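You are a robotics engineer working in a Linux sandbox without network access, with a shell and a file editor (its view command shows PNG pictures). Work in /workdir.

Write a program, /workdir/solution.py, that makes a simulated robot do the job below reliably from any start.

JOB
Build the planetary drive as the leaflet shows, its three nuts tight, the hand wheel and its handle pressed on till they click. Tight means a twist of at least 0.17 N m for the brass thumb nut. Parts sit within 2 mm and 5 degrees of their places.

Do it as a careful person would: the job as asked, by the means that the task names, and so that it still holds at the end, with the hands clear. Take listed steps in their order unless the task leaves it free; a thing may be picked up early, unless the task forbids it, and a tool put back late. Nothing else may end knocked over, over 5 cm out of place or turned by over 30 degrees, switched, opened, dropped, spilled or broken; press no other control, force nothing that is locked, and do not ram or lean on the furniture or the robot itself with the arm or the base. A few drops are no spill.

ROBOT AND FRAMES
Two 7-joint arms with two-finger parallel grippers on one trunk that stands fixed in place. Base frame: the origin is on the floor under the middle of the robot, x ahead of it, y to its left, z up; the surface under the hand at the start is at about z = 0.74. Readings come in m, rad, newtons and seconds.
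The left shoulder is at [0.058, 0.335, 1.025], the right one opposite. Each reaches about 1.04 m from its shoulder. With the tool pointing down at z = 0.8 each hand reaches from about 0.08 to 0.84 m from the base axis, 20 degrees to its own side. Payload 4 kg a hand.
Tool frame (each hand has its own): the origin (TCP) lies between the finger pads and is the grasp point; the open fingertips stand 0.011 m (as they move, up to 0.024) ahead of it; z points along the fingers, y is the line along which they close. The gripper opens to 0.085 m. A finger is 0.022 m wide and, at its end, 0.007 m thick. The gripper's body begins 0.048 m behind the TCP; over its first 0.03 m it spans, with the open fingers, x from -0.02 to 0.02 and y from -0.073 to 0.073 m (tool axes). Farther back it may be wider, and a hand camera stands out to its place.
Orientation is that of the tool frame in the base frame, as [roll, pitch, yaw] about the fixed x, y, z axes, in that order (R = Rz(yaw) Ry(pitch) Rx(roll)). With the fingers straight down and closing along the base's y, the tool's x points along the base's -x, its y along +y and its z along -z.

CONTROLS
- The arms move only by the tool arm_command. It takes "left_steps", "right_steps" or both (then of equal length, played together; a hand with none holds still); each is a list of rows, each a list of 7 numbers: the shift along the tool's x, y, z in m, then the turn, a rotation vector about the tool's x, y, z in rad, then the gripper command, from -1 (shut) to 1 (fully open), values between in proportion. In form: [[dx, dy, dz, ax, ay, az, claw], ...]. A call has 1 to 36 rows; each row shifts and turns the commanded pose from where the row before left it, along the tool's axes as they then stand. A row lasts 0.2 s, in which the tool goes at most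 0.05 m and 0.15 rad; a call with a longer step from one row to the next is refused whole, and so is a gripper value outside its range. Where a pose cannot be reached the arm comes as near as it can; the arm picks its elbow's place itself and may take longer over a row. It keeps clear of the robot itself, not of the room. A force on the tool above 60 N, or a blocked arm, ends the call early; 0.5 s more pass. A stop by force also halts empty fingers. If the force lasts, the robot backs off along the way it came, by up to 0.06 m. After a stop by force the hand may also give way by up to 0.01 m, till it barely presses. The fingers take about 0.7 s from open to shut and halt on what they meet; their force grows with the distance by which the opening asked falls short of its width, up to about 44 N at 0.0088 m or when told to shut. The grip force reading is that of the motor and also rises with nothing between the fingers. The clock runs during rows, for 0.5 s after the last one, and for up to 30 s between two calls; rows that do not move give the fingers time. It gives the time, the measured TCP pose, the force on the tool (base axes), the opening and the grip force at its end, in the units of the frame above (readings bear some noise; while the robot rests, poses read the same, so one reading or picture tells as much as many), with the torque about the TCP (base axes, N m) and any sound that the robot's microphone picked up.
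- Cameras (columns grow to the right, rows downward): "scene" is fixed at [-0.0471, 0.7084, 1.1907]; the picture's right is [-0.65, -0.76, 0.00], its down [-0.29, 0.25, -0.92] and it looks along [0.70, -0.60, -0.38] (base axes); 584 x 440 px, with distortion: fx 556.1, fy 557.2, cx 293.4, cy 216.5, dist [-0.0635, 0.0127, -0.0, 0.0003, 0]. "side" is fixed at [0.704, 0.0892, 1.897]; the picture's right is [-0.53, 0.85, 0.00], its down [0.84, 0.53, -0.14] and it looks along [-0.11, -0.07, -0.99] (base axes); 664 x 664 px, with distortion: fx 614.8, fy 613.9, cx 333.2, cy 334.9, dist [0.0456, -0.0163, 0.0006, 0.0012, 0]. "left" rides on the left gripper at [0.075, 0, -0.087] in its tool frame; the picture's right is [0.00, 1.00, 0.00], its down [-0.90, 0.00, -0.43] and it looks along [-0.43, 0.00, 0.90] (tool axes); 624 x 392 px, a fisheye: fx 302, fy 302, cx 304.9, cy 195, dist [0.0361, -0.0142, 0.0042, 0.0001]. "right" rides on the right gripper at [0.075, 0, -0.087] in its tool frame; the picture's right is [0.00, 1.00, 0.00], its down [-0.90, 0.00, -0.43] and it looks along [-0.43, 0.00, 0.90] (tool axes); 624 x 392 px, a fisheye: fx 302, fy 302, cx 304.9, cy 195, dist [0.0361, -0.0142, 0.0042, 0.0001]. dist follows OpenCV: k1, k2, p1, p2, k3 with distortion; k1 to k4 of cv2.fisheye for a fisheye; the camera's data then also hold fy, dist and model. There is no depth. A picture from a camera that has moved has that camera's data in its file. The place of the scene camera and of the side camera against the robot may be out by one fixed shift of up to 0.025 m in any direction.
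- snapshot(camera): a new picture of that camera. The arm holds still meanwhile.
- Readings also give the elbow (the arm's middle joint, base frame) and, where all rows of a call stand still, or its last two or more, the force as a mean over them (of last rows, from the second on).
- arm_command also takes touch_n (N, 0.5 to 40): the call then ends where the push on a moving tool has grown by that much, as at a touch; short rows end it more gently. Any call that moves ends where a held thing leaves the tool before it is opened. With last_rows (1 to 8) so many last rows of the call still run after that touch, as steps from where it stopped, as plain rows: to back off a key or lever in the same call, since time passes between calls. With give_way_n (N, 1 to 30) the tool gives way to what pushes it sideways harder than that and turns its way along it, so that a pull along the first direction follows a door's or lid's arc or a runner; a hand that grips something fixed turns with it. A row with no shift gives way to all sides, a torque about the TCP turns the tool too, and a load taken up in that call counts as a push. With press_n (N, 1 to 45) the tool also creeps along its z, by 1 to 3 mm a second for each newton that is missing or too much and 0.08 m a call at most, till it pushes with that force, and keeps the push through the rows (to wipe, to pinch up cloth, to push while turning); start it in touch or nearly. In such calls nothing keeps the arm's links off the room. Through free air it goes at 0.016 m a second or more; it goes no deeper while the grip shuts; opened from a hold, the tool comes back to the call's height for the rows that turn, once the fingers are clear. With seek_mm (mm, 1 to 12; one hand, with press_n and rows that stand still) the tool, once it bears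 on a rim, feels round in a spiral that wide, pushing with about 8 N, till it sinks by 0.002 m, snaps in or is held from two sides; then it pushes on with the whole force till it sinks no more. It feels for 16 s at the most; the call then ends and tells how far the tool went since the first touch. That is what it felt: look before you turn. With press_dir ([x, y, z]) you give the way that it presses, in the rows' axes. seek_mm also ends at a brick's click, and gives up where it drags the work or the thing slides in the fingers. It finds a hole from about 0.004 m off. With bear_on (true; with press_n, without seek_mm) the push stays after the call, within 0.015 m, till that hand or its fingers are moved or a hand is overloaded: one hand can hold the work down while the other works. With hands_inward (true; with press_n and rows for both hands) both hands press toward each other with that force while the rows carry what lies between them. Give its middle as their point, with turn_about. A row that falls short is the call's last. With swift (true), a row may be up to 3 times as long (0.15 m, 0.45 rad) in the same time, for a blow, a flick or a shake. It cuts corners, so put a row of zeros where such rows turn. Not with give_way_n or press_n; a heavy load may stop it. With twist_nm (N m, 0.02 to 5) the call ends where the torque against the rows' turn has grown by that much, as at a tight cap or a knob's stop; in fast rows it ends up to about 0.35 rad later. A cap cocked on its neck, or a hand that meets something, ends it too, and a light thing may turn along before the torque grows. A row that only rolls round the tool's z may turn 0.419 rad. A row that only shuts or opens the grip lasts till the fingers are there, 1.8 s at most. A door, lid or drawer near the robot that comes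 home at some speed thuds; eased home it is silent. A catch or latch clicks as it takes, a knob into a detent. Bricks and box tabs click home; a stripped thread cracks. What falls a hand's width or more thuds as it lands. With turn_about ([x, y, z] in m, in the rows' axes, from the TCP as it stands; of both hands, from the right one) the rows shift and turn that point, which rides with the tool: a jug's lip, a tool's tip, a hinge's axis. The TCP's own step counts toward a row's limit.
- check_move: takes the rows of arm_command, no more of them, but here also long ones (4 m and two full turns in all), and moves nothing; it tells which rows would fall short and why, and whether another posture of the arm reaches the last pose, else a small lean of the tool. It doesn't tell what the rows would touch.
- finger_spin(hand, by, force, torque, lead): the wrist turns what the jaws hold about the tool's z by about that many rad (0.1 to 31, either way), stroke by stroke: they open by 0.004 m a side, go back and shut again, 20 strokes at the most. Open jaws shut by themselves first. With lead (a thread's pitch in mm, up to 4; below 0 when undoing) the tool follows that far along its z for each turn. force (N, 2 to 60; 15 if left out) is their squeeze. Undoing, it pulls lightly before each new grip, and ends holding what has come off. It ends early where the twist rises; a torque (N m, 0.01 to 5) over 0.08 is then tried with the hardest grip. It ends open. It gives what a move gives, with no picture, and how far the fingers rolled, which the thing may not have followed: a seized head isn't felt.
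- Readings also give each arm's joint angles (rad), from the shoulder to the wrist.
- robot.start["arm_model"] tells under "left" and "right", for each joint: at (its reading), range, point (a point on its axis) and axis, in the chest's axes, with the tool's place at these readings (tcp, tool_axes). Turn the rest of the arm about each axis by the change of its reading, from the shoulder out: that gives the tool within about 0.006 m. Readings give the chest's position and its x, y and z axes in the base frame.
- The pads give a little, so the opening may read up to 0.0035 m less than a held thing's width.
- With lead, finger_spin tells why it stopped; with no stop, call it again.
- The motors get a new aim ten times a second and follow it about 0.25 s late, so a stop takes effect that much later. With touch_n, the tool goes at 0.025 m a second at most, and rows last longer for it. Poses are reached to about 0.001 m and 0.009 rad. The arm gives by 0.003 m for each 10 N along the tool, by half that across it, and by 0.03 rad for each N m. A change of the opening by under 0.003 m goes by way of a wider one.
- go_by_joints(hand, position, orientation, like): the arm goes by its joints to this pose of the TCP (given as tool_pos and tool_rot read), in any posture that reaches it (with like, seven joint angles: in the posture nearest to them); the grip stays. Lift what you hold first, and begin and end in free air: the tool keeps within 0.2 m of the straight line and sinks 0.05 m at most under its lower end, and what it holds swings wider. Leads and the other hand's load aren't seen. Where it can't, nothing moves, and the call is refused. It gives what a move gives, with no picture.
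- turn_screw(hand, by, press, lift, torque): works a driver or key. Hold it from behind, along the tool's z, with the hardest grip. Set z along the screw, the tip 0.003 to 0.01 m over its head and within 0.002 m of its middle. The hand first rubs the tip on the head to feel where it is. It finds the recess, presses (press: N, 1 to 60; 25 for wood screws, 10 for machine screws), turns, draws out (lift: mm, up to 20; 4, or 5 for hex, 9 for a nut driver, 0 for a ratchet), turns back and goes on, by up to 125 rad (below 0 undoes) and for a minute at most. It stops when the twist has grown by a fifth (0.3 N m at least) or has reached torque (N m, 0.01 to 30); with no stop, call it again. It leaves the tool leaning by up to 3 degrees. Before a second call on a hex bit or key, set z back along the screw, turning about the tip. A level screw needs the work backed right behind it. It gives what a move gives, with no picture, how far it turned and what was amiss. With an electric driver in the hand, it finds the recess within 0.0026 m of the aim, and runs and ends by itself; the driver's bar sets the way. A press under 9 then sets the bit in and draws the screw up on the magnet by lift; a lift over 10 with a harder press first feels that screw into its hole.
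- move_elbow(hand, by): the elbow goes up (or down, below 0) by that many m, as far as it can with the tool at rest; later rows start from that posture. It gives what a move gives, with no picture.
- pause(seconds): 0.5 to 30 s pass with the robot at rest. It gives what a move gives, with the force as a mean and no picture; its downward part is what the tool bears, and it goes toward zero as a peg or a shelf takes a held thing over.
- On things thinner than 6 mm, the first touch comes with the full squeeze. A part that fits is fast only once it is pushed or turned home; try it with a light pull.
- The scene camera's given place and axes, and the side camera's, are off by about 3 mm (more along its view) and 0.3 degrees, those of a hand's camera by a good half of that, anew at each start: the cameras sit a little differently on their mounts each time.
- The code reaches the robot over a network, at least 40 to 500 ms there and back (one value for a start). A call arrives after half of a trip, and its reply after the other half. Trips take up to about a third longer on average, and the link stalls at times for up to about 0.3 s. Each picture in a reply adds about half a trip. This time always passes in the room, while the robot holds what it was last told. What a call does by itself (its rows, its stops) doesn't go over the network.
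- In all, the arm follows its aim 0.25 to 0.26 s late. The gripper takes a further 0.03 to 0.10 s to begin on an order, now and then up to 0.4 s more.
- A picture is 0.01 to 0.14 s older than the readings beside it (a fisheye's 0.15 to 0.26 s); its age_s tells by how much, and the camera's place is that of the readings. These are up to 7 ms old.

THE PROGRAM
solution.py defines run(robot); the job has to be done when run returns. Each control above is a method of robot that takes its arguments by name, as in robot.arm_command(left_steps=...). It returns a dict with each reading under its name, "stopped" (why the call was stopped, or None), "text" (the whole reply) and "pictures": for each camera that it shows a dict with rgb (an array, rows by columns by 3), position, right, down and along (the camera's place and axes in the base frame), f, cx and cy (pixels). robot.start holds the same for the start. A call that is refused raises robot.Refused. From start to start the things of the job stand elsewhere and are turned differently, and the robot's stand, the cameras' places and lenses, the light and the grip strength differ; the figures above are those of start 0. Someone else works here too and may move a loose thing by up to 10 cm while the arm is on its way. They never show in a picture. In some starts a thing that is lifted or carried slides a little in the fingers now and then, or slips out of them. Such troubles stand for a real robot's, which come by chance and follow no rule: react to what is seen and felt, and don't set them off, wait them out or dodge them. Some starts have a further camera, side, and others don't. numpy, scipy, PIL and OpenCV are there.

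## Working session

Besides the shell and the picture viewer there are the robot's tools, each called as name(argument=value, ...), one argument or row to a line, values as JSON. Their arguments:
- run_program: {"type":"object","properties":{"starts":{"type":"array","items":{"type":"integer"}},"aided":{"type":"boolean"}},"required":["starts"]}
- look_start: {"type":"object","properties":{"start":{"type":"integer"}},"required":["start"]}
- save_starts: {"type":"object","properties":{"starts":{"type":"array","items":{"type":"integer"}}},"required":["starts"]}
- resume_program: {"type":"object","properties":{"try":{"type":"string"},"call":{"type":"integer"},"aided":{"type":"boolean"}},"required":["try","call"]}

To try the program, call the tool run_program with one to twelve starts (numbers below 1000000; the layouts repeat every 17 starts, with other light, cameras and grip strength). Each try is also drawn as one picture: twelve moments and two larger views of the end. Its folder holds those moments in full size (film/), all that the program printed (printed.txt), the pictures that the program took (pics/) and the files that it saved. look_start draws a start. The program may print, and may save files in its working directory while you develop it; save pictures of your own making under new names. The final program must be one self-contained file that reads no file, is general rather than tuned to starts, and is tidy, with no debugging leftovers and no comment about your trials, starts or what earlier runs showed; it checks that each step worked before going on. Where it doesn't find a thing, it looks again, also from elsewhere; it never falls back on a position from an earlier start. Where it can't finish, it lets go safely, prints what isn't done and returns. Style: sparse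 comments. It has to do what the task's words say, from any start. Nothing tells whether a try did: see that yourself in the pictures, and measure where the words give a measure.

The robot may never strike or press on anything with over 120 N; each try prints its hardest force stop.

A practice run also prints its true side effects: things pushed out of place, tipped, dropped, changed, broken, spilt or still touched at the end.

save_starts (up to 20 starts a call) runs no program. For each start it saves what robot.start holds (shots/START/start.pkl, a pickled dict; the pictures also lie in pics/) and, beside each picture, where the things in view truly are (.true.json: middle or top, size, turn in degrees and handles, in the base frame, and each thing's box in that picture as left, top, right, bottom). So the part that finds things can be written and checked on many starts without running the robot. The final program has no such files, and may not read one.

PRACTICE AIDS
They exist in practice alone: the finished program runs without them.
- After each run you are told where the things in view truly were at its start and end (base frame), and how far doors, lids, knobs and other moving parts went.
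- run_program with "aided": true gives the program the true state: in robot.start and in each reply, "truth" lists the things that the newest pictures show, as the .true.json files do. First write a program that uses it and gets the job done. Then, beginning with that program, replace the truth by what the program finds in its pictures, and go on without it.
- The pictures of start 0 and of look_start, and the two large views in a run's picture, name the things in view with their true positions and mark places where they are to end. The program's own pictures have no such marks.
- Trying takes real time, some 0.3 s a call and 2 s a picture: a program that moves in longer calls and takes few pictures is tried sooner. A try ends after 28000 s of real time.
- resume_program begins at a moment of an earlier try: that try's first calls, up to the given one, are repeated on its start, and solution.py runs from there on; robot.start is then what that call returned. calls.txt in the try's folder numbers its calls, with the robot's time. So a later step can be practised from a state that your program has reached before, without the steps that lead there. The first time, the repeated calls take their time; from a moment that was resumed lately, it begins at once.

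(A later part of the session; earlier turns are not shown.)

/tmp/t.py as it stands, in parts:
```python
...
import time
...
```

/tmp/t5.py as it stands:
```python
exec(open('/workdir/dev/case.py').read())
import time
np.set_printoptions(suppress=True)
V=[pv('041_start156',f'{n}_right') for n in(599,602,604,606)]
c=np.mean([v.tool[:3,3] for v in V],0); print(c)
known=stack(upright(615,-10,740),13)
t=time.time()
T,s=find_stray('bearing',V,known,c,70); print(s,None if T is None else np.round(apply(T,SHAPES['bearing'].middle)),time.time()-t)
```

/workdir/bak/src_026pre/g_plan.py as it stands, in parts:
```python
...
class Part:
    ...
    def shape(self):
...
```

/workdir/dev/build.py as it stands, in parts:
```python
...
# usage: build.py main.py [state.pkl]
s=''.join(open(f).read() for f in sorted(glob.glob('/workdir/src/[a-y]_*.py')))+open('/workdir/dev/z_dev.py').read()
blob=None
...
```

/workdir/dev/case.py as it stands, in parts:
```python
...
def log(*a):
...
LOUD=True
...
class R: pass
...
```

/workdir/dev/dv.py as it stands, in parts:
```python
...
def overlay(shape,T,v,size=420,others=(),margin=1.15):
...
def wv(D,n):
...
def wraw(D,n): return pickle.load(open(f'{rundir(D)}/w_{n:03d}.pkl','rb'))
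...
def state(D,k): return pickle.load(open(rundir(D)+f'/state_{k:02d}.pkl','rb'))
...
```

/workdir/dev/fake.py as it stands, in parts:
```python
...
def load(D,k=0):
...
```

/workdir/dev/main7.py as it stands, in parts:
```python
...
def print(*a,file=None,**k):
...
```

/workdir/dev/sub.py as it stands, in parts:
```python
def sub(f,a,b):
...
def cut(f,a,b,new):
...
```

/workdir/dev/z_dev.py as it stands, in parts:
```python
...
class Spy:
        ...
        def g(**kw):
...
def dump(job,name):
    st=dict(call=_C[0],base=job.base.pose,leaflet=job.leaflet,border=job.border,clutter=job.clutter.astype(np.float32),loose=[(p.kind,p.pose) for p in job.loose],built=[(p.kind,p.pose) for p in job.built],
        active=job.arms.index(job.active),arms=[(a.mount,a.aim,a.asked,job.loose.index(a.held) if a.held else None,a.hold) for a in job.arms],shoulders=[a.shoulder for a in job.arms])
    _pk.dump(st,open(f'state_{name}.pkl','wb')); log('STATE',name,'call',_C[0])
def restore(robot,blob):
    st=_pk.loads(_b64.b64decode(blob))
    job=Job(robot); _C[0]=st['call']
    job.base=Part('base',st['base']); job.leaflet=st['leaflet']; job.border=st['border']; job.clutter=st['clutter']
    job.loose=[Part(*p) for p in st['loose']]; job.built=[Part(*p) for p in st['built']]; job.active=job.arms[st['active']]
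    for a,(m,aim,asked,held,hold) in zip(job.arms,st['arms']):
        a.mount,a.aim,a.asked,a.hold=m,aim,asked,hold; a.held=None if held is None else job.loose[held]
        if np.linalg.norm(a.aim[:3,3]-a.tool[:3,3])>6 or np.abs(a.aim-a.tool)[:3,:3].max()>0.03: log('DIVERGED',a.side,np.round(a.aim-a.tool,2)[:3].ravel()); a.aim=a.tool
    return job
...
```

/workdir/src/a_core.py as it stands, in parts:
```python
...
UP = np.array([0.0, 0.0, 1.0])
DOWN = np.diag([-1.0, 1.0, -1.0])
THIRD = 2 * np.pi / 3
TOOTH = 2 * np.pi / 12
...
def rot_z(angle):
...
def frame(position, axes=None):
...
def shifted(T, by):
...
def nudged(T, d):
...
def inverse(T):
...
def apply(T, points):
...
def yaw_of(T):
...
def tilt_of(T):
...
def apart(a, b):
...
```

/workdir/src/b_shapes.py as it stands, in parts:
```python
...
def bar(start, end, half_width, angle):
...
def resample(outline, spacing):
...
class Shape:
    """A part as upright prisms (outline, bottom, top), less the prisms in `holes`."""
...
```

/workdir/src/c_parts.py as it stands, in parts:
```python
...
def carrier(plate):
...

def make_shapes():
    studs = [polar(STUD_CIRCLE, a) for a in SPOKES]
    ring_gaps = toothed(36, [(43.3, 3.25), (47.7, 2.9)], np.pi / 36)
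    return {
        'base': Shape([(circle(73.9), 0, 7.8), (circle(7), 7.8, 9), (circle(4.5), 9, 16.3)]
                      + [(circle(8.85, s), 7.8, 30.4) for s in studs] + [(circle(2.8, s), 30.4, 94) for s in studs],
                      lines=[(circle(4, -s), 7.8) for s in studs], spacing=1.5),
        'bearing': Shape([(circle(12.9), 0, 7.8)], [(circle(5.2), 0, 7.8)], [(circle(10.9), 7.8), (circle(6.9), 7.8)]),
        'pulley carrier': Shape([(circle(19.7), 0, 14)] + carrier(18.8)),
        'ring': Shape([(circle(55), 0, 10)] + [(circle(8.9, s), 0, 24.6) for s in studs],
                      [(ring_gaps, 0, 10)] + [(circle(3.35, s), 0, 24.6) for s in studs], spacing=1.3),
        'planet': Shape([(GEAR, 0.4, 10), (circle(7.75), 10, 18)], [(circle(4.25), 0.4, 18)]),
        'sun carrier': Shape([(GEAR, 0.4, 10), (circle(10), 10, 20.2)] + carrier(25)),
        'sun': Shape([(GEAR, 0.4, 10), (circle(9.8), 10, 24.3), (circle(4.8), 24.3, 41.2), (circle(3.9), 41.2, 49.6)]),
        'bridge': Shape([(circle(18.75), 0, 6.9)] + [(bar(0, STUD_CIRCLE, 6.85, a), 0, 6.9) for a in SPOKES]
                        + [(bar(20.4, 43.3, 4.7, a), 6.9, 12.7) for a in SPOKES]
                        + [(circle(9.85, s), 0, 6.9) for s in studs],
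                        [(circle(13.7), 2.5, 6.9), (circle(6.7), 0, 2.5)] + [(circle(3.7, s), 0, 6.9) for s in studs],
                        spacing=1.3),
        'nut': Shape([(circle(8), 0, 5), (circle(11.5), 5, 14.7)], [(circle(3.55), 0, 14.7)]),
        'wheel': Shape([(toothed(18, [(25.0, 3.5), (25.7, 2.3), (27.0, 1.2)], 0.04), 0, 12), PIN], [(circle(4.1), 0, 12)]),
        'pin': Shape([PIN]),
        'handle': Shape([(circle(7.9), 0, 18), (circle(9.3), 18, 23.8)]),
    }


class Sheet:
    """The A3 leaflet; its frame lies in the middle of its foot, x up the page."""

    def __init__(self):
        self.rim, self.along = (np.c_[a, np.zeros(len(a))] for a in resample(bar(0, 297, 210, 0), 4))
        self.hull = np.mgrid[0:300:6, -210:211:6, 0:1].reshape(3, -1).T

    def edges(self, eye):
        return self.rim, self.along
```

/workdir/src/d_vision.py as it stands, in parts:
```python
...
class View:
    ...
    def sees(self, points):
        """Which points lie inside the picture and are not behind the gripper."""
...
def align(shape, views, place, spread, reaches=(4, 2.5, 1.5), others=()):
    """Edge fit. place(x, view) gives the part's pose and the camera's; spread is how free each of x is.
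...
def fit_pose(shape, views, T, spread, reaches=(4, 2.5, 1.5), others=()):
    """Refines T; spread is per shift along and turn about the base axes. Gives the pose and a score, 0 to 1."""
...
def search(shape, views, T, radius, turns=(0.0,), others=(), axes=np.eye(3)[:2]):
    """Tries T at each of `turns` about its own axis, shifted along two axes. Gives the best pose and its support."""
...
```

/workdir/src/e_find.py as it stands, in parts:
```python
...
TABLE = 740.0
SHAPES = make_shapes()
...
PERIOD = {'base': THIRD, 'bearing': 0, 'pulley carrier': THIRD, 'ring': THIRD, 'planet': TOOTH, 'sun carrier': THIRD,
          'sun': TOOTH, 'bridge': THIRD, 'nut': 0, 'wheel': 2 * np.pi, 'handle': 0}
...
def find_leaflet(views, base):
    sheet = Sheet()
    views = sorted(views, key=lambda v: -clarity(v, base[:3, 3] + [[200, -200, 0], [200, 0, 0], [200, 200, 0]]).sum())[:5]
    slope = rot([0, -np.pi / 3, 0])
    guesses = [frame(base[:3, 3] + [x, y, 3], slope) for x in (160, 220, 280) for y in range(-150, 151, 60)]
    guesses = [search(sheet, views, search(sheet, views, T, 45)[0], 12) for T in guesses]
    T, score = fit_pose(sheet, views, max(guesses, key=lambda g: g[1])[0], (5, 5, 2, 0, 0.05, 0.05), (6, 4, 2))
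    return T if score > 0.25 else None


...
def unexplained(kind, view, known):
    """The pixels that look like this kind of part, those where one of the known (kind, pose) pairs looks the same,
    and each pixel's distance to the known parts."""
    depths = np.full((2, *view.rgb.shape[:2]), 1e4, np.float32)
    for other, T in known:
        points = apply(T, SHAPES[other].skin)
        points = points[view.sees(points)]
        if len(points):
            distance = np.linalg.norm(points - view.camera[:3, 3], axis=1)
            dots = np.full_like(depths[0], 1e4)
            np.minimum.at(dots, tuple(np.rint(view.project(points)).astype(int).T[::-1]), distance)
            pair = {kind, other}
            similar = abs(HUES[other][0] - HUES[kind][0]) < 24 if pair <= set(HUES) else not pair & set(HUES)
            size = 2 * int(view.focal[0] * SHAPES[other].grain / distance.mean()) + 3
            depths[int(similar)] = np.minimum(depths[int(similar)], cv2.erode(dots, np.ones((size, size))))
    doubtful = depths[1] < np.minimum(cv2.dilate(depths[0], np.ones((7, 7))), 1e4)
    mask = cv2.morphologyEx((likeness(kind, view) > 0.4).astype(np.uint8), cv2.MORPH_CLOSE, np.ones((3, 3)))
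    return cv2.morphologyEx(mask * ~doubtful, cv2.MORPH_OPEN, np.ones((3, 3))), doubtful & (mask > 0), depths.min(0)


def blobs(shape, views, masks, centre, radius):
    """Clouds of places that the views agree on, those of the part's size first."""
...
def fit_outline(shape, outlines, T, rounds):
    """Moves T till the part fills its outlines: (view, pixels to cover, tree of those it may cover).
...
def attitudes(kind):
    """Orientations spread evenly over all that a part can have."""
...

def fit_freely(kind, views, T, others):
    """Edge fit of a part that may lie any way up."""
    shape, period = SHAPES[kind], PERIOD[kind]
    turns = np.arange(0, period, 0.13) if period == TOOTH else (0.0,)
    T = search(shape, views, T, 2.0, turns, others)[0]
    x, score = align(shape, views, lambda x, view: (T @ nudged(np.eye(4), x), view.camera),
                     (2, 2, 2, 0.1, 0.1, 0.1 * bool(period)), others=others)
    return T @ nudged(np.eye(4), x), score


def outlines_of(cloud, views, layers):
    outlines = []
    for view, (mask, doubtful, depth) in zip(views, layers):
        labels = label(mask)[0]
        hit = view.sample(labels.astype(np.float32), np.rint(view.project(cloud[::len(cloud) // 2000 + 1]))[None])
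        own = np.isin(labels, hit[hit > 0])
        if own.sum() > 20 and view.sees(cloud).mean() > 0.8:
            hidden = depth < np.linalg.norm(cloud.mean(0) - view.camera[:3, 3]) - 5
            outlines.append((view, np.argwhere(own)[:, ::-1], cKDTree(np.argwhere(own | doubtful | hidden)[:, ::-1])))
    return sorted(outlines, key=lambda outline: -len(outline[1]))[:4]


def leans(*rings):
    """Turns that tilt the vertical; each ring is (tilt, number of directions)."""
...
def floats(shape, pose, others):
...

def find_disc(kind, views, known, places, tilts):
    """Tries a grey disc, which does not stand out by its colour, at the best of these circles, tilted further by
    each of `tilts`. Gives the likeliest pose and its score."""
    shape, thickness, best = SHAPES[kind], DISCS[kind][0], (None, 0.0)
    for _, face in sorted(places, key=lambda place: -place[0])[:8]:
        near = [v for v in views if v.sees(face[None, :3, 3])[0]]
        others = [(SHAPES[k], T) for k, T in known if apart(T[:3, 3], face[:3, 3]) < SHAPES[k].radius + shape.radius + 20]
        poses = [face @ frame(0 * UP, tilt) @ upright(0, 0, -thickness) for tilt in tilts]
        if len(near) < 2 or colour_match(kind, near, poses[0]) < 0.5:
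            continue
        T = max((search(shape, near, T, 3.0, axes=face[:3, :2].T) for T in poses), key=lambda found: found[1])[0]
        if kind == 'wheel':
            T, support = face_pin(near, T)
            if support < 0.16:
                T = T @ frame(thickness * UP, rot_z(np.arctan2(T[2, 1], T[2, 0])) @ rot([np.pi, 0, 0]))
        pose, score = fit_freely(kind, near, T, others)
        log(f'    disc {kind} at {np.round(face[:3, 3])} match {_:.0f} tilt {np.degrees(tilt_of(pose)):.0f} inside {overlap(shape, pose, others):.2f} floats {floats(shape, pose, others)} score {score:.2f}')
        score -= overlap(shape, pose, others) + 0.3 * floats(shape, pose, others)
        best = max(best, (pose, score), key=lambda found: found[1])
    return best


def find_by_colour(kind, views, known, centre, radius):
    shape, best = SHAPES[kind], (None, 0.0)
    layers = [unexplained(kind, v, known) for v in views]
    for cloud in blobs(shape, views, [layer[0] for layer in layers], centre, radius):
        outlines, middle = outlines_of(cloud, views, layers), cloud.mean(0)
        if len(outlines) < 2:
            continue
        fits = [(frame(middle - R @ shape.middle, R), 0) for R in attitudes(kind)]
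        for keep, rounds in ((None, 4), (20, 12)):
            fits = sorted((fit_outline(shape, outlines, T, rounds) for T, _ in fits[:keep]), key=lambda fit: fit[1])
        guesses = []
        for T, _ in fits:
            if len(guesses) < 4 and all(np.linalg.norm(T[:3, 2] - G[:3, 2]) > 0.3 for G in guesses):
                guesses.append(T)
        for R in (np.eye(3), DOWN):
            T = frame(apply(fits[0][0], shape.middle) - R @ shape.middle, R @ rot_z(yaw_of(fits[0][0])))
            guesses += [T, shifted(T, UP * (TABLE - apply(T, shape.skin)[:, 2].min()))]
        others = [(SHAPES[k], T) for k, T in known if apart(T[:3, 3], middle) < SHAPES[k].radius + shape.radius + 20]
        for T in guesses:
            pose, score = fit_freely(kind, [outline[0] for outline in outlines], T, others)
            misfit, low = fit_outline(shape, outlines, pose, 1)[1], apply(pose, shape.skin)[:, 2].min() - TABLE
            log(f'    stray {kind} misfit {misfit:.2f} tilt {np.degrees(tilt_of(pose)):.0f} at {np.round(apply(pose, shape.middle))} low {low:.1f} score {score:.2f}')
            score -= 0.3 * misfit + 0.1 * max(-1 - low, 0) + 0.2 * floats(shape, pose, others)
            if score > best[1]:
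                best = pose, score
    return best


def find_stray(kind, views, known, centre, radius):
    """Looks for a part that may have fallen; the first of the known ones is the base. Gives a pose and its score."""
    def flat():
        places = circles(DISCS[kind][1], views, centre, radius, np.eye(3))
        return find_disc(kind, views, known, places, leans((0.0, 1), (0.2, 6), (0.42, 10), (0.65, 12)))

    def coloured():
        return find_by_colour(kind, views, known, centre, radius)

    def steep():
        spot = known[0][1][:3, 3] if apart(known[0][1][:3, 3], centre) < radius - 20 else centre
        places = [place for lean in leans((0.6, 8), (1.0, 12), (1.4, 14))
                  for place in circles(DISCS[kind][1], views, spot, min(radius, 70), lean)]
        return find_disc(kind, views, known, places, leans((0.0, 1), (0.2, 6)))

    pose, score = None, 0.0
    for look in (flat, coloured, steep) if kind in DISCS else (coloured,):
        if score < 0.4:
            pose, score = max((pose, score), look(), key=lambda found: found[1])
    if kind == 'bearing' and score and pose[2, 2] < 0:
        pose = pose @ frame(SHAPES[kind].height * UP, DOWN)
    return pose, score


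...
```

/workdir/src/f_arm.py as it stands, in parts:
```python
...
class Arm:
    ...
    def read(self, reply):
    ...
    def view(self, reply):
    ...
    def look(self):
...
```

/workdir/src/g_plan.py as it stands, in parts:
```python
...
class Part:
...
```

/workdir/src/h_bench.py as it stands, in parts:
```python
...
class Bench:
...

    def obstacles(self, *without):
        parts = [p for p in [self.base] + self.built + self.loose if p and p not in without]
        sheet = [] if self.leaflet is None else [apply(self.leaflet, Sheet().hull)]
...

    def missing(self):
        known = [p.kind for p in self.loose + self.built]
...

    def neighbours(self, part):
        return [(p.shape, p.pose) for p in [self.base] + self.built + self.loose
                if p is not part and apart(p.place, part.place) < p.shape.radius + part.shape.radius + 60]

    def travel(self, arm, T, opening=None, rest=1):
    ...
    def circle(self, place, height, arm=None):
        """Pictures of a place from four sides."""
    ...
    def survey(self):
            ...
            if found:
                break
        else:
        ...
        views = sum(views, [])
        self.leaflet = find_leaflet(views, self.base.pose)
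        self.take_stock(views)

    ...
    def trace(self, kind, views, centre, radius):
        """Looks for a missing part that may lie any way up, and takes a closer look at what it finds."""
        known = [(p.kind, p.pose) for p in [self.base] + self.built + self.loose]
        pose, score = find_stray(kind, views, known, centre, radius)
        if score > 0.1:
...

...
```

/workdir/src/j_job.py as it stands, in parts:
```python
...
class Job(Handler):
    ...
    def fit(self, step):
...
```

View /tmp/a.png

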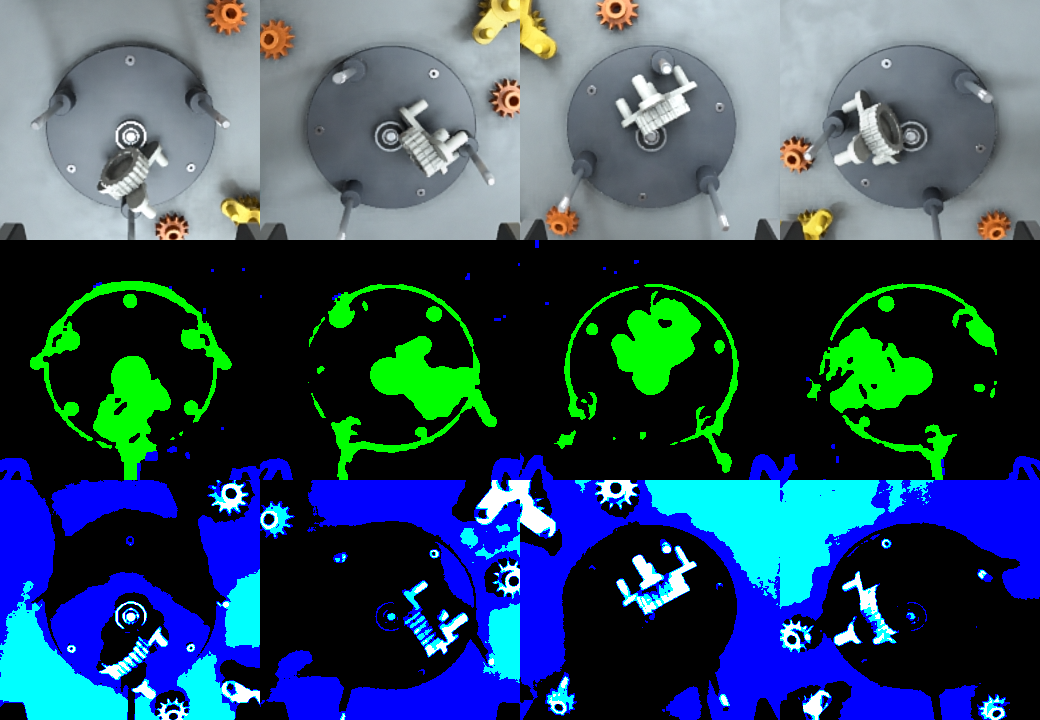

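```bash
cd /workdir; cat dev/sub.py; python - <<'E'
import sys; sys.path.insert(0,'dev')
from sub import *
sub('e_find','''    for other, T in known:
        points = apply(T, SHAPES[other].skin)
        points = points[view.sees(points)]
''','''    for other, T in known:
        skin = SHAPES[other].skin
        if other == 'base' and kind != 'wheel':
            skin = skin[(skin[:, 2] > 8) | (np.hypot(*skin[:, :2].T) > 57)]
        points = apply(T, skin)
        points = points[view.sees(points)]
''')
E
cat > /tmp/t6.py <<'E'
exec(open('/workdir/dev/case.py').read())
np.set_printoptions(suppress=True)
D='036_start123'
V=[wv(D,n) for n in(22,23,24,25)]; known=wraw(D,22)['parts']; known=known[-1:]+known[:-1]; base=known[0][1]
T,s=find_stray('pulley carrier',V,known,base[:3,3],140); print(s)
cv2.imwrite('/tmp/a.png',np.hstack([overlay(SHAPES['pulley carrier'],T,v,300,(),1.5)[...,::-1] for v in V]))
E
python /tmp/t6.py
```

```text
def sub(f,a,b):
    f='/workdir/src/'+f if '/' not in f else f
    s=open(f).read(); assert s.count(a)==1,(f,s.count(a),a); open(f,'w').write(s.replace(a,b))
def cut(f,a,b,new):
    f='/workdir/src/'+f if '/' not in f else f
    s=open(f).read(); i=s.index(a); j=s.index(b,i) if b else len(s); open(f,'w').write(s[:i]+new+s[j:])
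    stray pulley carrier misfit 1.75 tilt 65 at [777.  34. 811.] low 38.1 score 0.26
    stray pulley carrier misfit 1.65 tilt 52 at [773.  36. 808.] low 40.1 score 0.24
    stray pulley carrier misfit 1.74 tilt 136 at [829.  34. 779.] low -1.4 score 0.27
    stray pulley carrier misfit 2.00 tilt 85 at [800.  23. 797.] low 28.1 score 0.27
    stray pulley carrier misfit 1.75 tilt 5 at [779.  31. 810.] low 56.6 score 0.26
    stray pulley carrier misfit 2.53 tilt 3 at [777.  33. 753.] low -0.1 score 0.19
    stray pulley carrier misfit 1.79 tilt 178 at [777.  31. 810.] low 45.1 score 0.25
    stray pulley carrier misfit 2.42 tilt 174 at [784.  29. 761.] low -5.1 score 0.22
    stray pulley carrier misfit 1.57 tilt 58 at [772. 222. 810.] low 39.6 score 0.28
    stray pulley carrier misfit 1.62 tilt 90 at [771. 196. 820.] low 49.0 score 0.24
    stray pulley carrier misfit 1.62 tilt 103 at [766. 209. 810.] low 41.4 score 0.24
    stray pulley carrier misfit 1.63 tilt 115 at [771. 212. 811.] low 43.6 score 0.25
    stray pulley carrier misfit 1.67 tilt 5 at [776. 215. 815.] low 61.5 score 0.24
    stray pulley carrier misfit 1.96 tilt 6 at [780. 215. 753.] low -0.3 score 0.15
    stray pulley carrier misfit 1.68 tilt 173 at [778. 221. 814.] low 47.1 score 0.21
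    stray pulley carrier misfit 1.88 tilt 166 at [781. 217. 762.] low -6.5 score 0.19
0.0Traceback (most recent call last):
  File "<stdin>", line 3, in <module>
  File "/workdir/dev/sub.py", line 3, in sub
    s=open(f).read(); assert s.count(a)==1,(f,s.count(a),a); open(f,'w').write(s.replace(a,b))
      ~~~~^^^
FileNotFoundError: [Errno 2] No such file or directory: '/workdir/src/e_find'
Traceback (most recent call last):
  File "/tmp/t6.py", line 6, in <module>
    cv2.imwrite('/tmp/a.png',np.hstack([overlay(SHAPES['pulley carrier'],T,v,300,(),1.5)[...,::-1] for v in V]))
                                        ~~~~~~~^^^^^^^^^^^^^^^^^^^^^^^^^^^^^^^^^^^^^^^^^
  File "<string>", line 16, in overlay
  File "<string>", line 52, in visible_edges
  File "<string>", line 50, in inverse
TypeError: 'NoneType' object is not subscriptable
```

```bash
cd /workdir; grep -n "leaflet\|Sheet" src/*.py dev/*.py | cut -c1-170; python - <<'E'
import sys; sys.path.insert(0,'dev')
from sub import *
sub('e_find.py','''    for other, T in known:
        points = apply(T, SHAPES[other].skin)
        points = points[view.sees(points)]
''','''    for other, T in known:
        skin = SHAPES[other].skin
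        if other == 'base' and kind != 'wheel':
            skin = skin[(skin[:, 2] > 8) | (np.hypot(*skin[:, :2].T) > 57)]
        points = apply(T, skin)
        points = points[view.sees(points)]
''')
sub('e_find.py','''            size = 2 * int(view.focal[0] * SHAPES[other].grain / distance.mean()) + 3
            depths[int(similar)] = np.minimum(depths[int(similar)], cv2.erode(dots, np.ones((size, size))))
''','''            layer = int(similar or other == 'leaflet')
            size = 2 * int(view.focal[0] * SHAPES[other].grain / distance.mean()) + 3
            depths[layer] = np.minimum(depths[layer], cv2.erode(dots, np.ones((size, size))))
''')
sub('e_find.py','''    sheet = Sheet()
''','''    sheet = SHAPES['leaflet']
''')
cut('c_parts.py','class Sheet:',None,'')
sub('c_parts.py','''        'handle': Shape([(circle(7.9), 0, 18), (circle(9.3), 18, 23.8)]),
''','''        'handle': Shape([(circle(7.9), 0, 18), (circle(9.3), 18, 23.8)]),
        'leaflet': Sheet(),
''')
sub('c_parts.py','''def make_shapes():
''','''class Sheet:
    """The A3 leaflet and the room behind it; its frame lies in the middle of its foot, x up the page."""
    radius, grain = 365.0, 6.0

    def __init__(self):
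        self.rim, self.along = (np.c_[a, np.zeros(len(a))] for a in resample(bar(0, 297, 210, 0), 4))
        self.hull = self.skin = np.mgrid[0:300:6, -210:211:6, 0:1].reshape(3, -1).T

    def holds(self, p):
        return (p[..., 0] > 0) & (p[..., 0] < 297) & (np.abs(p[..., 1]) < 210) & (p[..., 2] < 0)

    def hides(self, points, eye):
        return self.holds(points)

    def edges(self, eye):
        return self.rim, self.along


def make_shapes():
''')
cut('h_bench.py','    def obstacles(self','    def missing','''    def things(self, *without):
        return [p for p in (self.base, *self.built, *self.loose, self.leaflet) if p and p not in without]

    def obstacles(self, *without):
        return np.vstack([apply(p.pose, p.shape.hull) for p in self.things(*without)] + [self.clutter])

''')
sub('h_bench.py','''        return [(p.shape, p.pose) for p in [self.base] + self.built + self.loose
                if p is not part and apart(p.place, part.place) < p.shape.radius + part.shape.radius + 60]
''','''        return [(p.shape, p.pose) for p in self.things(part)
                if apart(p.place, part.place) < p.shape.radius + part.shape.radius + 60]
''')
sub('h_bench.py','''        self.leaflet = find_leaflet(views, self.base.pose)
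''','''        pose, score = find_leaflet(views, self.base.pose)
        self.leaflet = Part('leaflet', pose) if score > 0.25 else None
''')
sub('h_bench.py','''for p in [self.base] + self.built + self.loose]
        pose, score = find_stray''','''for p in self.things()]
        pose, score = find_stray''')
sub('e_find.py','''    T, score = fit_pose(sheet, views, max(guesses, key=lambda g: g[1])[0], (5, 5, 2, 0, 0.05, 0.05), (6, 4, 2))
    return T if score > 0.25 else None
''','''    return fit_pose(sheet, views, max(guesses, key=lambda g: g[1])[0], (5, 5, 2, 0, 0.05, 0.05), (6, 4, 2))
''')
sub('/workdir/dev/z_dev.py','leaflet=job.leaflet,','leaflet=job.leaflet and job.leaflet.pose,')
sub('/workdir/dev/z_dev.py',"job.leaflet=st['leaflet'];","job.leaflet=None if st['leaflet'] is None else Part('leaflet',st['leaflet']);")
E
tail -5 src/c_parts.py | cat -A | cut -c1-60; sed -n 1,60p dev/fake.py | grep -n leaflet
```

```text
src/a_core.py:1:"""Builds the planetary drive shown on the leaflet. Lengths are in mm, angles in rad."""
src/c_parts.py:42:class Sheet:
src/c_parts.py:43:    """The A3 leaflet; its frame lies in the middle of its foot, x up the page."""
src/e_find.py:107:def find_leaflet(views, base):
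src/e_find.py:108:    sheet = Sheet()
src/h_bench.py:15:        self.base = self.leaflet = self.border = None
src/h_bench.py:21:        sheet = [] if self.leaflet is None else [apply(self.leaflet, Sheet().hull)]
src/h_bench.py:112:        self.leaflet = find_leaflet(views, self.base.pose)
src/j_job.py:31:        """How far the uppermost carrier is turned from where the leaflet has it."""
src/j_job.py:230:        """Turns the sun gear till the planets stand between the studs, as on the leaflet."""
dev/fake.py:11:    job.base=Part('base',st['base']); job.leaflet=st['leaflet']; job.border=st['border']; job.clutter=st['clutter']
dev/main5.py:5:    job.base=Part('base',upright(615,-10,740)); job.leaflet=frame([827.46,60.24,745.34],rot([0,-1.036,0]))
dev/z_dev.py:29:    st=dict(call=_C[0],base=job.base.pose,leaflet=job.leaflet,border=job.border,clutter=job.clutter.astype(np.float32),loose=[(p.kind,p.pose) for p in job
dev/z_dev.py:35:    job.base=Part('base',st['base']); job.leaflet=st['leaflet']; job.border=st['border']; job.clutter=st['clutter']
        'handle': Shape([(circle(7.9), 0, 18), (circle(9.3),
        'leaflet': Sheet(),$
    }$
$
$
11:    job.base=Part('base',st['base']); job.leaflet=st['leaflet']; job.border=st['border']; job.clutter=st['clutter']
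```

```bash
cd /workdir; sed -i "s/job.leaflet=st\['leaflet'\];/job.leaflet=None if st['leaflet'] is None else Part('leaflet',st['leaflet']);/" dev/fake.py
cat > /tmp/t7.py <<'E'
exec(open('/workdir/dev/case.py').read())
np.set_printoptions(suppress=True)
out=[]
for f in sorted(glob.glob('/workdir/runs/0[234]*/state_00.pkl')):
    st=pickle.load(open(f,'rb'))
    if st['leaflet'] is None: print(f,'no leaflet'); continue
    L=st['leaflet']; m=1e9
    for k,T in st['loose']:
        p=apply(inverse(L)@T,SHAPES[k].skin); p=p[p[:,2]<0]
        if len(p): m=min(m,np.abs(p[:,1]).min())
    out.append((round(m),f.split('/')[-2],*np.round(L[:3,3]-st['base'][:3,3]).astype(int).tolist()))
for o in sorted(out)[:12]: print(o)
a=np.array([o[2:] for o in out]); print(a.min(0),a.max(0),len(a))
E
python /tmp/t7.py
cat > /tmp/t6.py <<'E'
exec(open('/workdir/dev/case.py').read())
np.set_printoptions(suppress=True)
D='036_start123'
V=[wv(D,n) for n in(22,23,24,25)]; known=wraw(D,22)['parts']; known=known[-1:]+known[:-1]+[('leaflet',state(D,0)['leaflet'])]; base=known[0][1]
T,s=find_stray('pulley carrier',V,known,base[:3,3],140); print(s)
cv2.imwrite('/tmp/a.png',np.hstack([overlay(SHAPES['pulley carrier'],T,v,300,(),1.5)[...,::-1] for v in V]))
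E
python /tmp/t6.py
```

```text
(251, '039_start143', 224, 0, 4)
(252, '029_start109', 222, 0, 4)
(252, '036_start126', 222, 0, 6)
(254, '029_start108', 217, 16, 6)
(254, '038_start134', 215, 72, 5)
(255, '032_start108', 217, 16, 6)
(258, '021_start48', 222, 0, 5)
(258, '032_start116', 222, 0, 6)
(259, '038_start133', 223, 0, 6)
(273, '021_start36', 220, -21, 6)
(273, '028_start104', 220, -21, 6)
(274, '039_start138', 220, -21, 5)
[164 -78   4] [224  76   6] 54
    stray pulley carrier misfit 0.39 tilt 115 at [599.  65. 771.] low 2.2 score 0.31
    stray pulley carrier misfit 0.44 tilt 35 at [594.  61. 761.] low 0.4 score 0.26
    stray pulley carrier misfit 0.50 tilt 126 at [606.  66. 770.] low -0.4 score 0.25
    stray pulley carrier misfit 0.47 tilt 60 at [595.  63. 762.] low -0.9 score 0.30
    stray pulley carrier misfit 0.70 tilt 1 at [600.  67. 771.] low 18.5 score 0.21
    stray pulley carrier misfit 0.68 tilt 2 at [599.  66. 753.] low 0.5 score 0.23
    stray pulley carrier misfit 0.67 tilt 176 at [600.  67. 771.] low 5.8 score 0.22
    stray pulley carrier misfit 0.73 tilt 175 at [599.  64. 766.] low -0.4 score 0.22
0.19115052795221843
```

View /tmp/a.png

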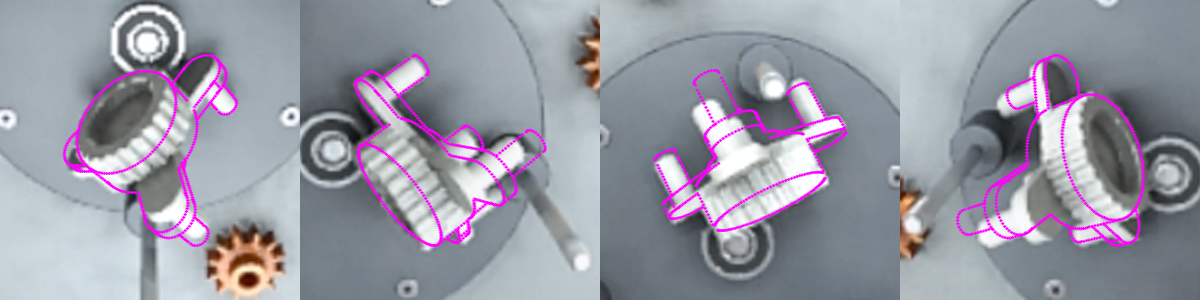

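```bash
cd /workdir; ls runs/036_start123 | grep -v "^w_" | head; grep -rh "pulley" runs/036_start123/*.txt runs/036_start123/*.json 2>/dev/null | grep -v stray | tail -3 | cut -c1-300
```

```text
calls.txt
film
film.png
log.txt
pics
printed.txt
solution.py
state_00.pkl
state_01.pkl
[409 1046s] TROUBLE no pulley carrier in sight
<run_path>.Trouble: the pulley carrier could not be fitted
Stopped: the pulley carrier could not be fitted. Not done: pulley carrier, ring, planet, p
```

```bash
cd /workdir; python - <<'E'
import sys; sys.path.insert(0,'dev')
from sub import *
sub('c_parts.py',"Shape([(circle(19.7), 0, 14)] + carrier(18.8)),","Shape([(circle(19.7), 0, 14)] + carrier(18.8), [(circle(13.4), 0, 6.5)]),")
sub('e_find.py','''    turns = np.arange(0, period, 0.13) if period == TOOTH else (0.0,)
    T = search(shape, views, T, 2.0, turns, others)[0]
''','''    turns = {TOOTH: np.arange(0, TOOTH, 0.13), THIRD: np.arange(-3, 4) * 3 / shape.radius}.get(period, (0.0,))
    T = search(shape, views, T, 2.0, turns, others)[0]
''')
E
python /tmp/t6.py
```

```text
    stray pulley carrier misfit 0.39 tilt 128 at [601.  61. 771.] low -0.5 score 0.27
    stray pulley carrier misfit 0.47 tilt 126 at [603.  66. 766.] low -6.4 score 0.26
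    stray pulley carrier misfit 0.48 tilt 34 at [595.  60. 763.] low 0.9 score 0.24
    stray pulley carrier misfit 0.49 tilt 152 at [597.  61. 773.] low -2.8 score 0.24
    stray pulley carrier misfit 0.63 tilt 7 at [601.  67. 768.] low 13.1 score 0.23
    stray pulley carrier misfit 0.77 tilt 2 at [604.  62. 751.] low -2.9 score 0.26
    stray pulley carrier misfit 0.63 tilt 177 at [600.  67. 771.] low 7.6 score 0.25
    stray pulley carrier misfit 0.56 tilt 174 at [600.  68. 760.] low -4.6 score 0.26
0.154717214538728
```

View /tmp/a.png

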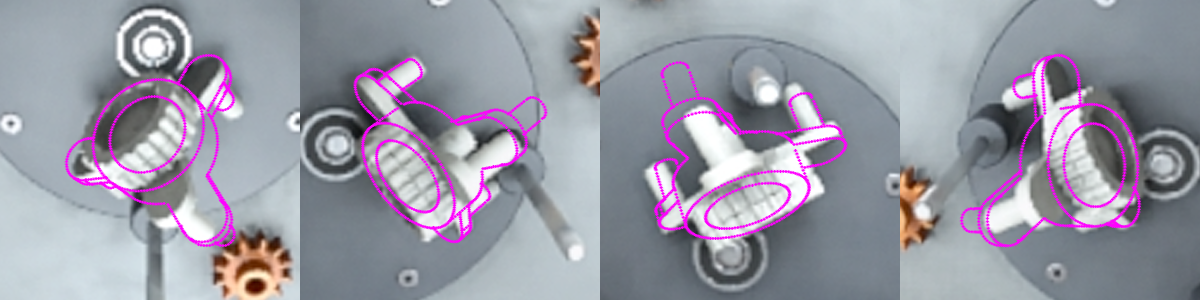

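```bash
cd /workdir; cat > /tmp/t8.py <<'E'
exec(open('/workdir/dev/case.py').read())
import time
np.set_printoptions(suppress=True); LOUD=False
D='036_start123'; kind='pulley carrier'; shape=SHAPES[kind]
V=[wv(D,n) for n in(22,23,24,25)]; known=wraw(D,22)['parts']; known=known[-1:]+known[:-1]+[('leaflet',state(D,0)['leaflet'])]; base=known[0][1]
T,s=find_stray(kind,V,known,base[:3,3],140); print(s)
others=[(SHAPES[k],P) for k,P in known if k in('base','bearing')]
T,s=fit_freely(kind,V,T,others)
for r in range(4):
    t=time.time()
    F=[fit_freely(kind,V,T@frame(shape.middle-R@shape.middle,R),others) for R in leans((0.25,6))]
    print(np.round([f[1] for f in F],2),[round(np.degrees(tilt_of(f[0]))) for f in F],time.time()-t)
    T,s=max(F+[(T,s)],key=lambda f:f[1])
cv2.imwrite('/tmp/a.png',np.hstack([overlay(shape,T,v,300,(),1.5)[...,::-1] for v in V]))
E
python /tmp/t8.py
```

```text
0.154717214538728
[0.27 0.27 0.28 0.29 0.3  0.25] [134, 133, 123, 111, 113, 122] 2.6602730751037598
[0.27 0.27 0.28 0.29 0.3  0.25] [134, 133, 123, 111, 113, 122] 2.6239187717437744
[0.27 0.27 0.28 0.29 0.3  0.25] [134, 133, 123, 111, 113, 122] 2.5182743072509766
[0.27 0.27 0.28 0.29 0.3  0.25] [134, 133, 123, 111, 113, 122] 2.555946111679077
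```

View /tmp/a.png

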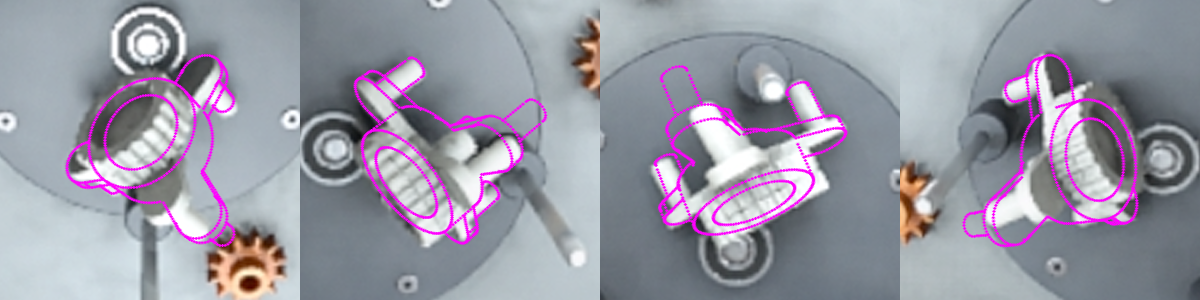

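```bash
cd /workdir; cat > /tmp/t8.py <<'E'
exec(open('/workdir/dev/case.py').read())
import time
np.set_printoptions(suppress=True); LOUD=False
D='036_start123'; kind='pulley carrier'; shape=SHAPES[kind]
V=[wv(D,n) for n in(22,23,24,25)]; known=wraw(D,22)['parts']; known=known[-1:]+known[:-1]+[('leaflet',state(D,0)['leaflet'])]; base=known[0][1]
T,s=find_stray(kind,V,known,base[:3,3],140); print(s)
others=[(SHAPES[k],P) for k,P in known if k in('base','bearing')]
def wide(T):
    x,score=align(shape,V,lambda x,v:(T@nudged(np.eye(4),x),v.camera),(4,4,4,.2,.2,.2),(12,9,6,4,2.5,1.5),others=others)
    return T@nudged(np.eye(4),x),score
def srch(T):
    for ax in ([0,1],[0,2],[1,2]):
        T,sup=search(shape,V,T,7,(0.,),others,np.eye(3)[ax])
    return fit_freely(kind,V,T,others)
best=(T,0)
for f in (wide,srch):
    t=time.time()
    F=[f(T@frame(shape.middle-R@shape.middle,R)) for R in leans((0,1),(0.3,6))]
    print(np.round([f[1] for f in F],2),[round(np.degrees(tilt_of(f[0]))) for f in F],time.time()-t)
    best=max(F+[best],key=lambda f:f[1])
T=best[0]; pickle.dump(T,open('/tmp/T123.pkl','wb'))
cv2.imwrite('/tmp/a.png',np.hstack([overlay(shape,T,v,300,(),1.5)[...,::-1] for v in V]))
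E
python /tmp/t8.py
```

```text
0.154717214538728
[0.3  0.27 0.27 0.28 0.64 0.64 0.24] [118, 123, 131, 124, 105, 105, 117] 2.3688137531280518
[0.27 0.25 0.27 0.27 0.32 0.27 0.24] [129, 140, 142, 127, 115, 109, 123] 3.978440761566162
```

View /tmp/a.png

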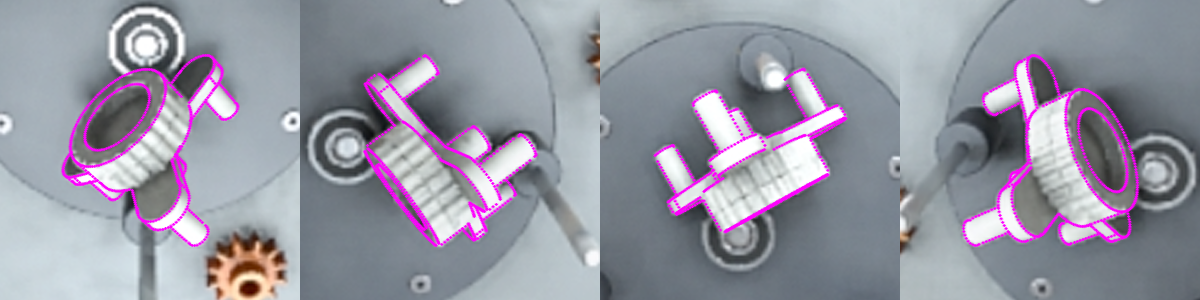

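```bash
cd /workdir; python - <<'E'
import sys; sys.path.insert(0,'dev')
from sub import *
cut('e_find.py','def fit_freely(','def outlines_of','''def fit_freely(kind, views, T, others, reaches=(4, 2.5, 1.5)):
    """Edge fit of a part that may lie any way up."""
    shape, period = SHAPES[kind], PERIOD[kind]
    turns = np.arange(0, period, 0.13) if period == TOOTH else (0.0,)
    T = search(shape, views, T, 2.0, turns, others)[0]
    x, score = align(shape, views, lambda x, view: (T @ nudged(np.eye(4), x), view.camera),
                     (2, 2, 2, 0.1, 0.1, 0.1 * bool(period)), reaches, others)
    return T @ nudged(np.eye(4), x), score


''')
cut('e_find.py','def find_by_colour(','def find_stray','''def likeliest(found):
    return max(found, key=lambda pair: pair[1], default=(None, 0.0))


def near_to(kind, place, known):
    return [(SHAPES[k], T) for k, T in known if apart(T[:3, 3], place) < SHAPES[k].radius + SHAPES[kind].radius + 20]


def fit_blob(kind, outlines, middle, others):
    """The pose of a part that fills these outlines, and its score."""
    shape, views = SHAPES[kind], [outline[0] for outline in outlines]

    def fitted(T, *coarse):
        pose, score = fit_freely(kind, views, T, others, (*coarse, 4, 2.5, 1.5))
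        misfit, low = fit_outline(shape, outlines, pose, 1)[1], apply(pose, shape.skin)[:, 2].min() - TABLE
        log(f'    stray {kind} misfit {misfit:.2f} tilt {np.degrees(tilt_of(pose)):.0f} at {np.round(apply(pose, shape.middle))} low {low:.1f} score {score:.2f}')
        return pose, score - 0.3 * misfit - 0.1 * max(-1 - low, 0) - 0.2 * floats(shape, pose, others)

    fits = [(frame(middle - R @ shape.middle, R), 0) for R in attitudes(kind)]
    for keep, rounds in ((None, 4), (20, 12)):
        fits = sorted((fit_outline(shape, outlines, T, rounds) for T, _ in fits[:keep]), key=lambda fit: fit[1])
    guesses = []
    for T, _ in fits:
        if len(guesses) < 4 and all(np.linalg.norm(T[:3, 2] - G[:3, 2]) > 0.3 for G in guesses):
            guesses.append(T)
    for R in (np.eye(3), DOWN):
        T = frame(apply(fits[0][0], shape.middle) - R @ shape.middle, R @ rot_z(yaw_of(fits[0][0])))
        guesses += [T, shifted(T, UP * (TABLE - apply(T, shape.skin)[:, 2].min()))]
    pose, score = likeliest(map(fitted, guesses))
    guesses = [pose @ frame(shape.middle - R @ shape.middle, R) for R in leans((0.0, 1), (0.3, 6)) if 0 < score < 0.4]
    return likeliest([(pose, score)] + [fitted(T, 12, 9, 6) for T in guesses])


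def find_by_colour(kind, views, known, centre, radius):
    layers = [unexplained(kind, v, known) for v in views]
    clouds = blobs(SHAPES[kind], views, [layer[0] for layer in layers], centre, radius)
    seen = [(outlines_of(cloud, views, layers), cloud.mean(0)) for cloud in clouds]
    return likeliest(fit_blob(kind, outlines, middle, near_to(kind, middle, known))
                     for outlines, middle in seen if len(outlines) > 1)


''')
sub('e_find.py','''        others = [(SHAPES[k], T) for k, T in known if apart(T[:3, 3], face[:3, 3]) < SHAPES[k].radius + shape.radius + 20]
''','''        others = near_to(kind, face[:3, 3], known)
''')
sub('e_find.py',"T = max((search(shape, near, T, 3.0, axes=face[:3, :2].T) for T in poses), key=lambda found: found[1])[0]","T = likeliest(search(shape, near, T, 3.0, axes=face[:3, :2].T) for T in poses)[0]")
sub('e_find.py',"best = max(best, (pose, score), key=lambda found: found[1])","best = likeliest([best, (pose, score)])")
sub('e_find.py',"pose, score = max((pose, score), look(), key=lambda found: found[1])","pose, score = likeliest([(pose, score), look()])")
sub('e_find.py','''def likeliest(found):
    return max(found, key=lambda pair: pair[1], default=(None, 0.0))


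def near_to(kind, place, known):
    return [(SHAPES[k], T) for k, T in known if apart(T[:3, 3], place) < SHAPES[k].radius + SHAPES[kind].radius + 20]


''','')
sub('e_find.py','''def find_disc(''','''def likeliest(found):
    return max(found, key=lambda pair: pair[1], default=(None, 0.0))


def near_to(kind, place, known):
    return [(SHAPES[k], T) for k, T in known if apart(T[:3, 3], place) < SHAPES[k].radius + SHAPES[kind].radius + 20]


def find_disc(''')
E
python /tmp/t6.py | tail -9; sed -i "s/^t=time.time()$/known+=[('leaflet',frame([827.46,-10+50,745.34],rot([0,-1.036,0])))]; t=time.time()/" /tmp/t5.py; python /tmp/t5.py | tail -3; python - <<'E'
import pickle,glob,numpy as np
for r in ('029_start109','039_start139','036_start122'):
    s=pickle.load(open(f'/workdir/runs/{r}/state_00.pkl','rb')); print(r,s['base'][:3,3].round(),s['leaflet'][:3,3].round())
E
```

```text
    stray pulley carrier misfit 0.58 tilt 179 at [601.  67. 761.] low -1.2 score 0.24
    stray pulley carrier misfit 0.36 tilt 127 at [599.  61. 771.] low 1.7 score 0.30
    stray pulley carrier misfit 0.47 tilt 135 at [596.  60. 766.] low -3.5 score 0.28
    stray pulley carrier misfit 0.40 tilt 132 at [597.  61. 765.] low -9.2 score 0.31
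    stray pulley carrier misfit 0.35 tilt 126 at [599.  61. 773.] low 2.8 score 0.31
    stray pulley carrier misfit 0.38 tilt 105 at [599.  67. 772.] low 8.2 score 0.64
    stray pulley carrier misfit 0.53 tilt 118 at [599.  60. 773.] low 2.4 score 0.27
    stray pulley carrier misfit 0.45 tilt 118 at [602.  61. 769.] low -1.9 score 0.26
0.5271028452630802
    disc bearing at [ 889. -195.  823.] match 63 tilt 86 inside 0.00 floats True score 0.31
    disc bearing at [ 867. -228.  834.] match 63 tilt 70 inside 0.00 floats True score 0.27
0.29353642875511504 [ 889. -234.  751.] 40.780155658721924
029_start109 [615.  90. 740.] [837.  90. 744.]
039_start139 [615. -10. 740.] [788. -88. 745.]
036_start122 [615. -10. 740.] [787. -88. 746.]
```

```bash
cd /workdir; sed -i "s/frame(\[827.46,-10+50,745.34\],rot(\[0,-1.036,0\]))/state('039_start139',0)['leaflet']/" /tmp/t5.py; python /tmp/t5.py | tail -3; python /tmp/t.py | tail -2
```

```text
    disc bearing at [ 889. -195.  823.] match 63 tilt 78 inside 1.00 floats False score 0.00
    disc bearing at [ 867. -228.  834.] match 63 tilt 72 inside 1.00 floats False score 0.00
0.0 None 35.04007148742676
    disc bearing at [648. -29. 815.] match 56 tilt 47 inside 0.06 floats False score 0.32
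0.5985788905171655 [646. -27. 817.] 65.64878224611056 28.388313055038452
```

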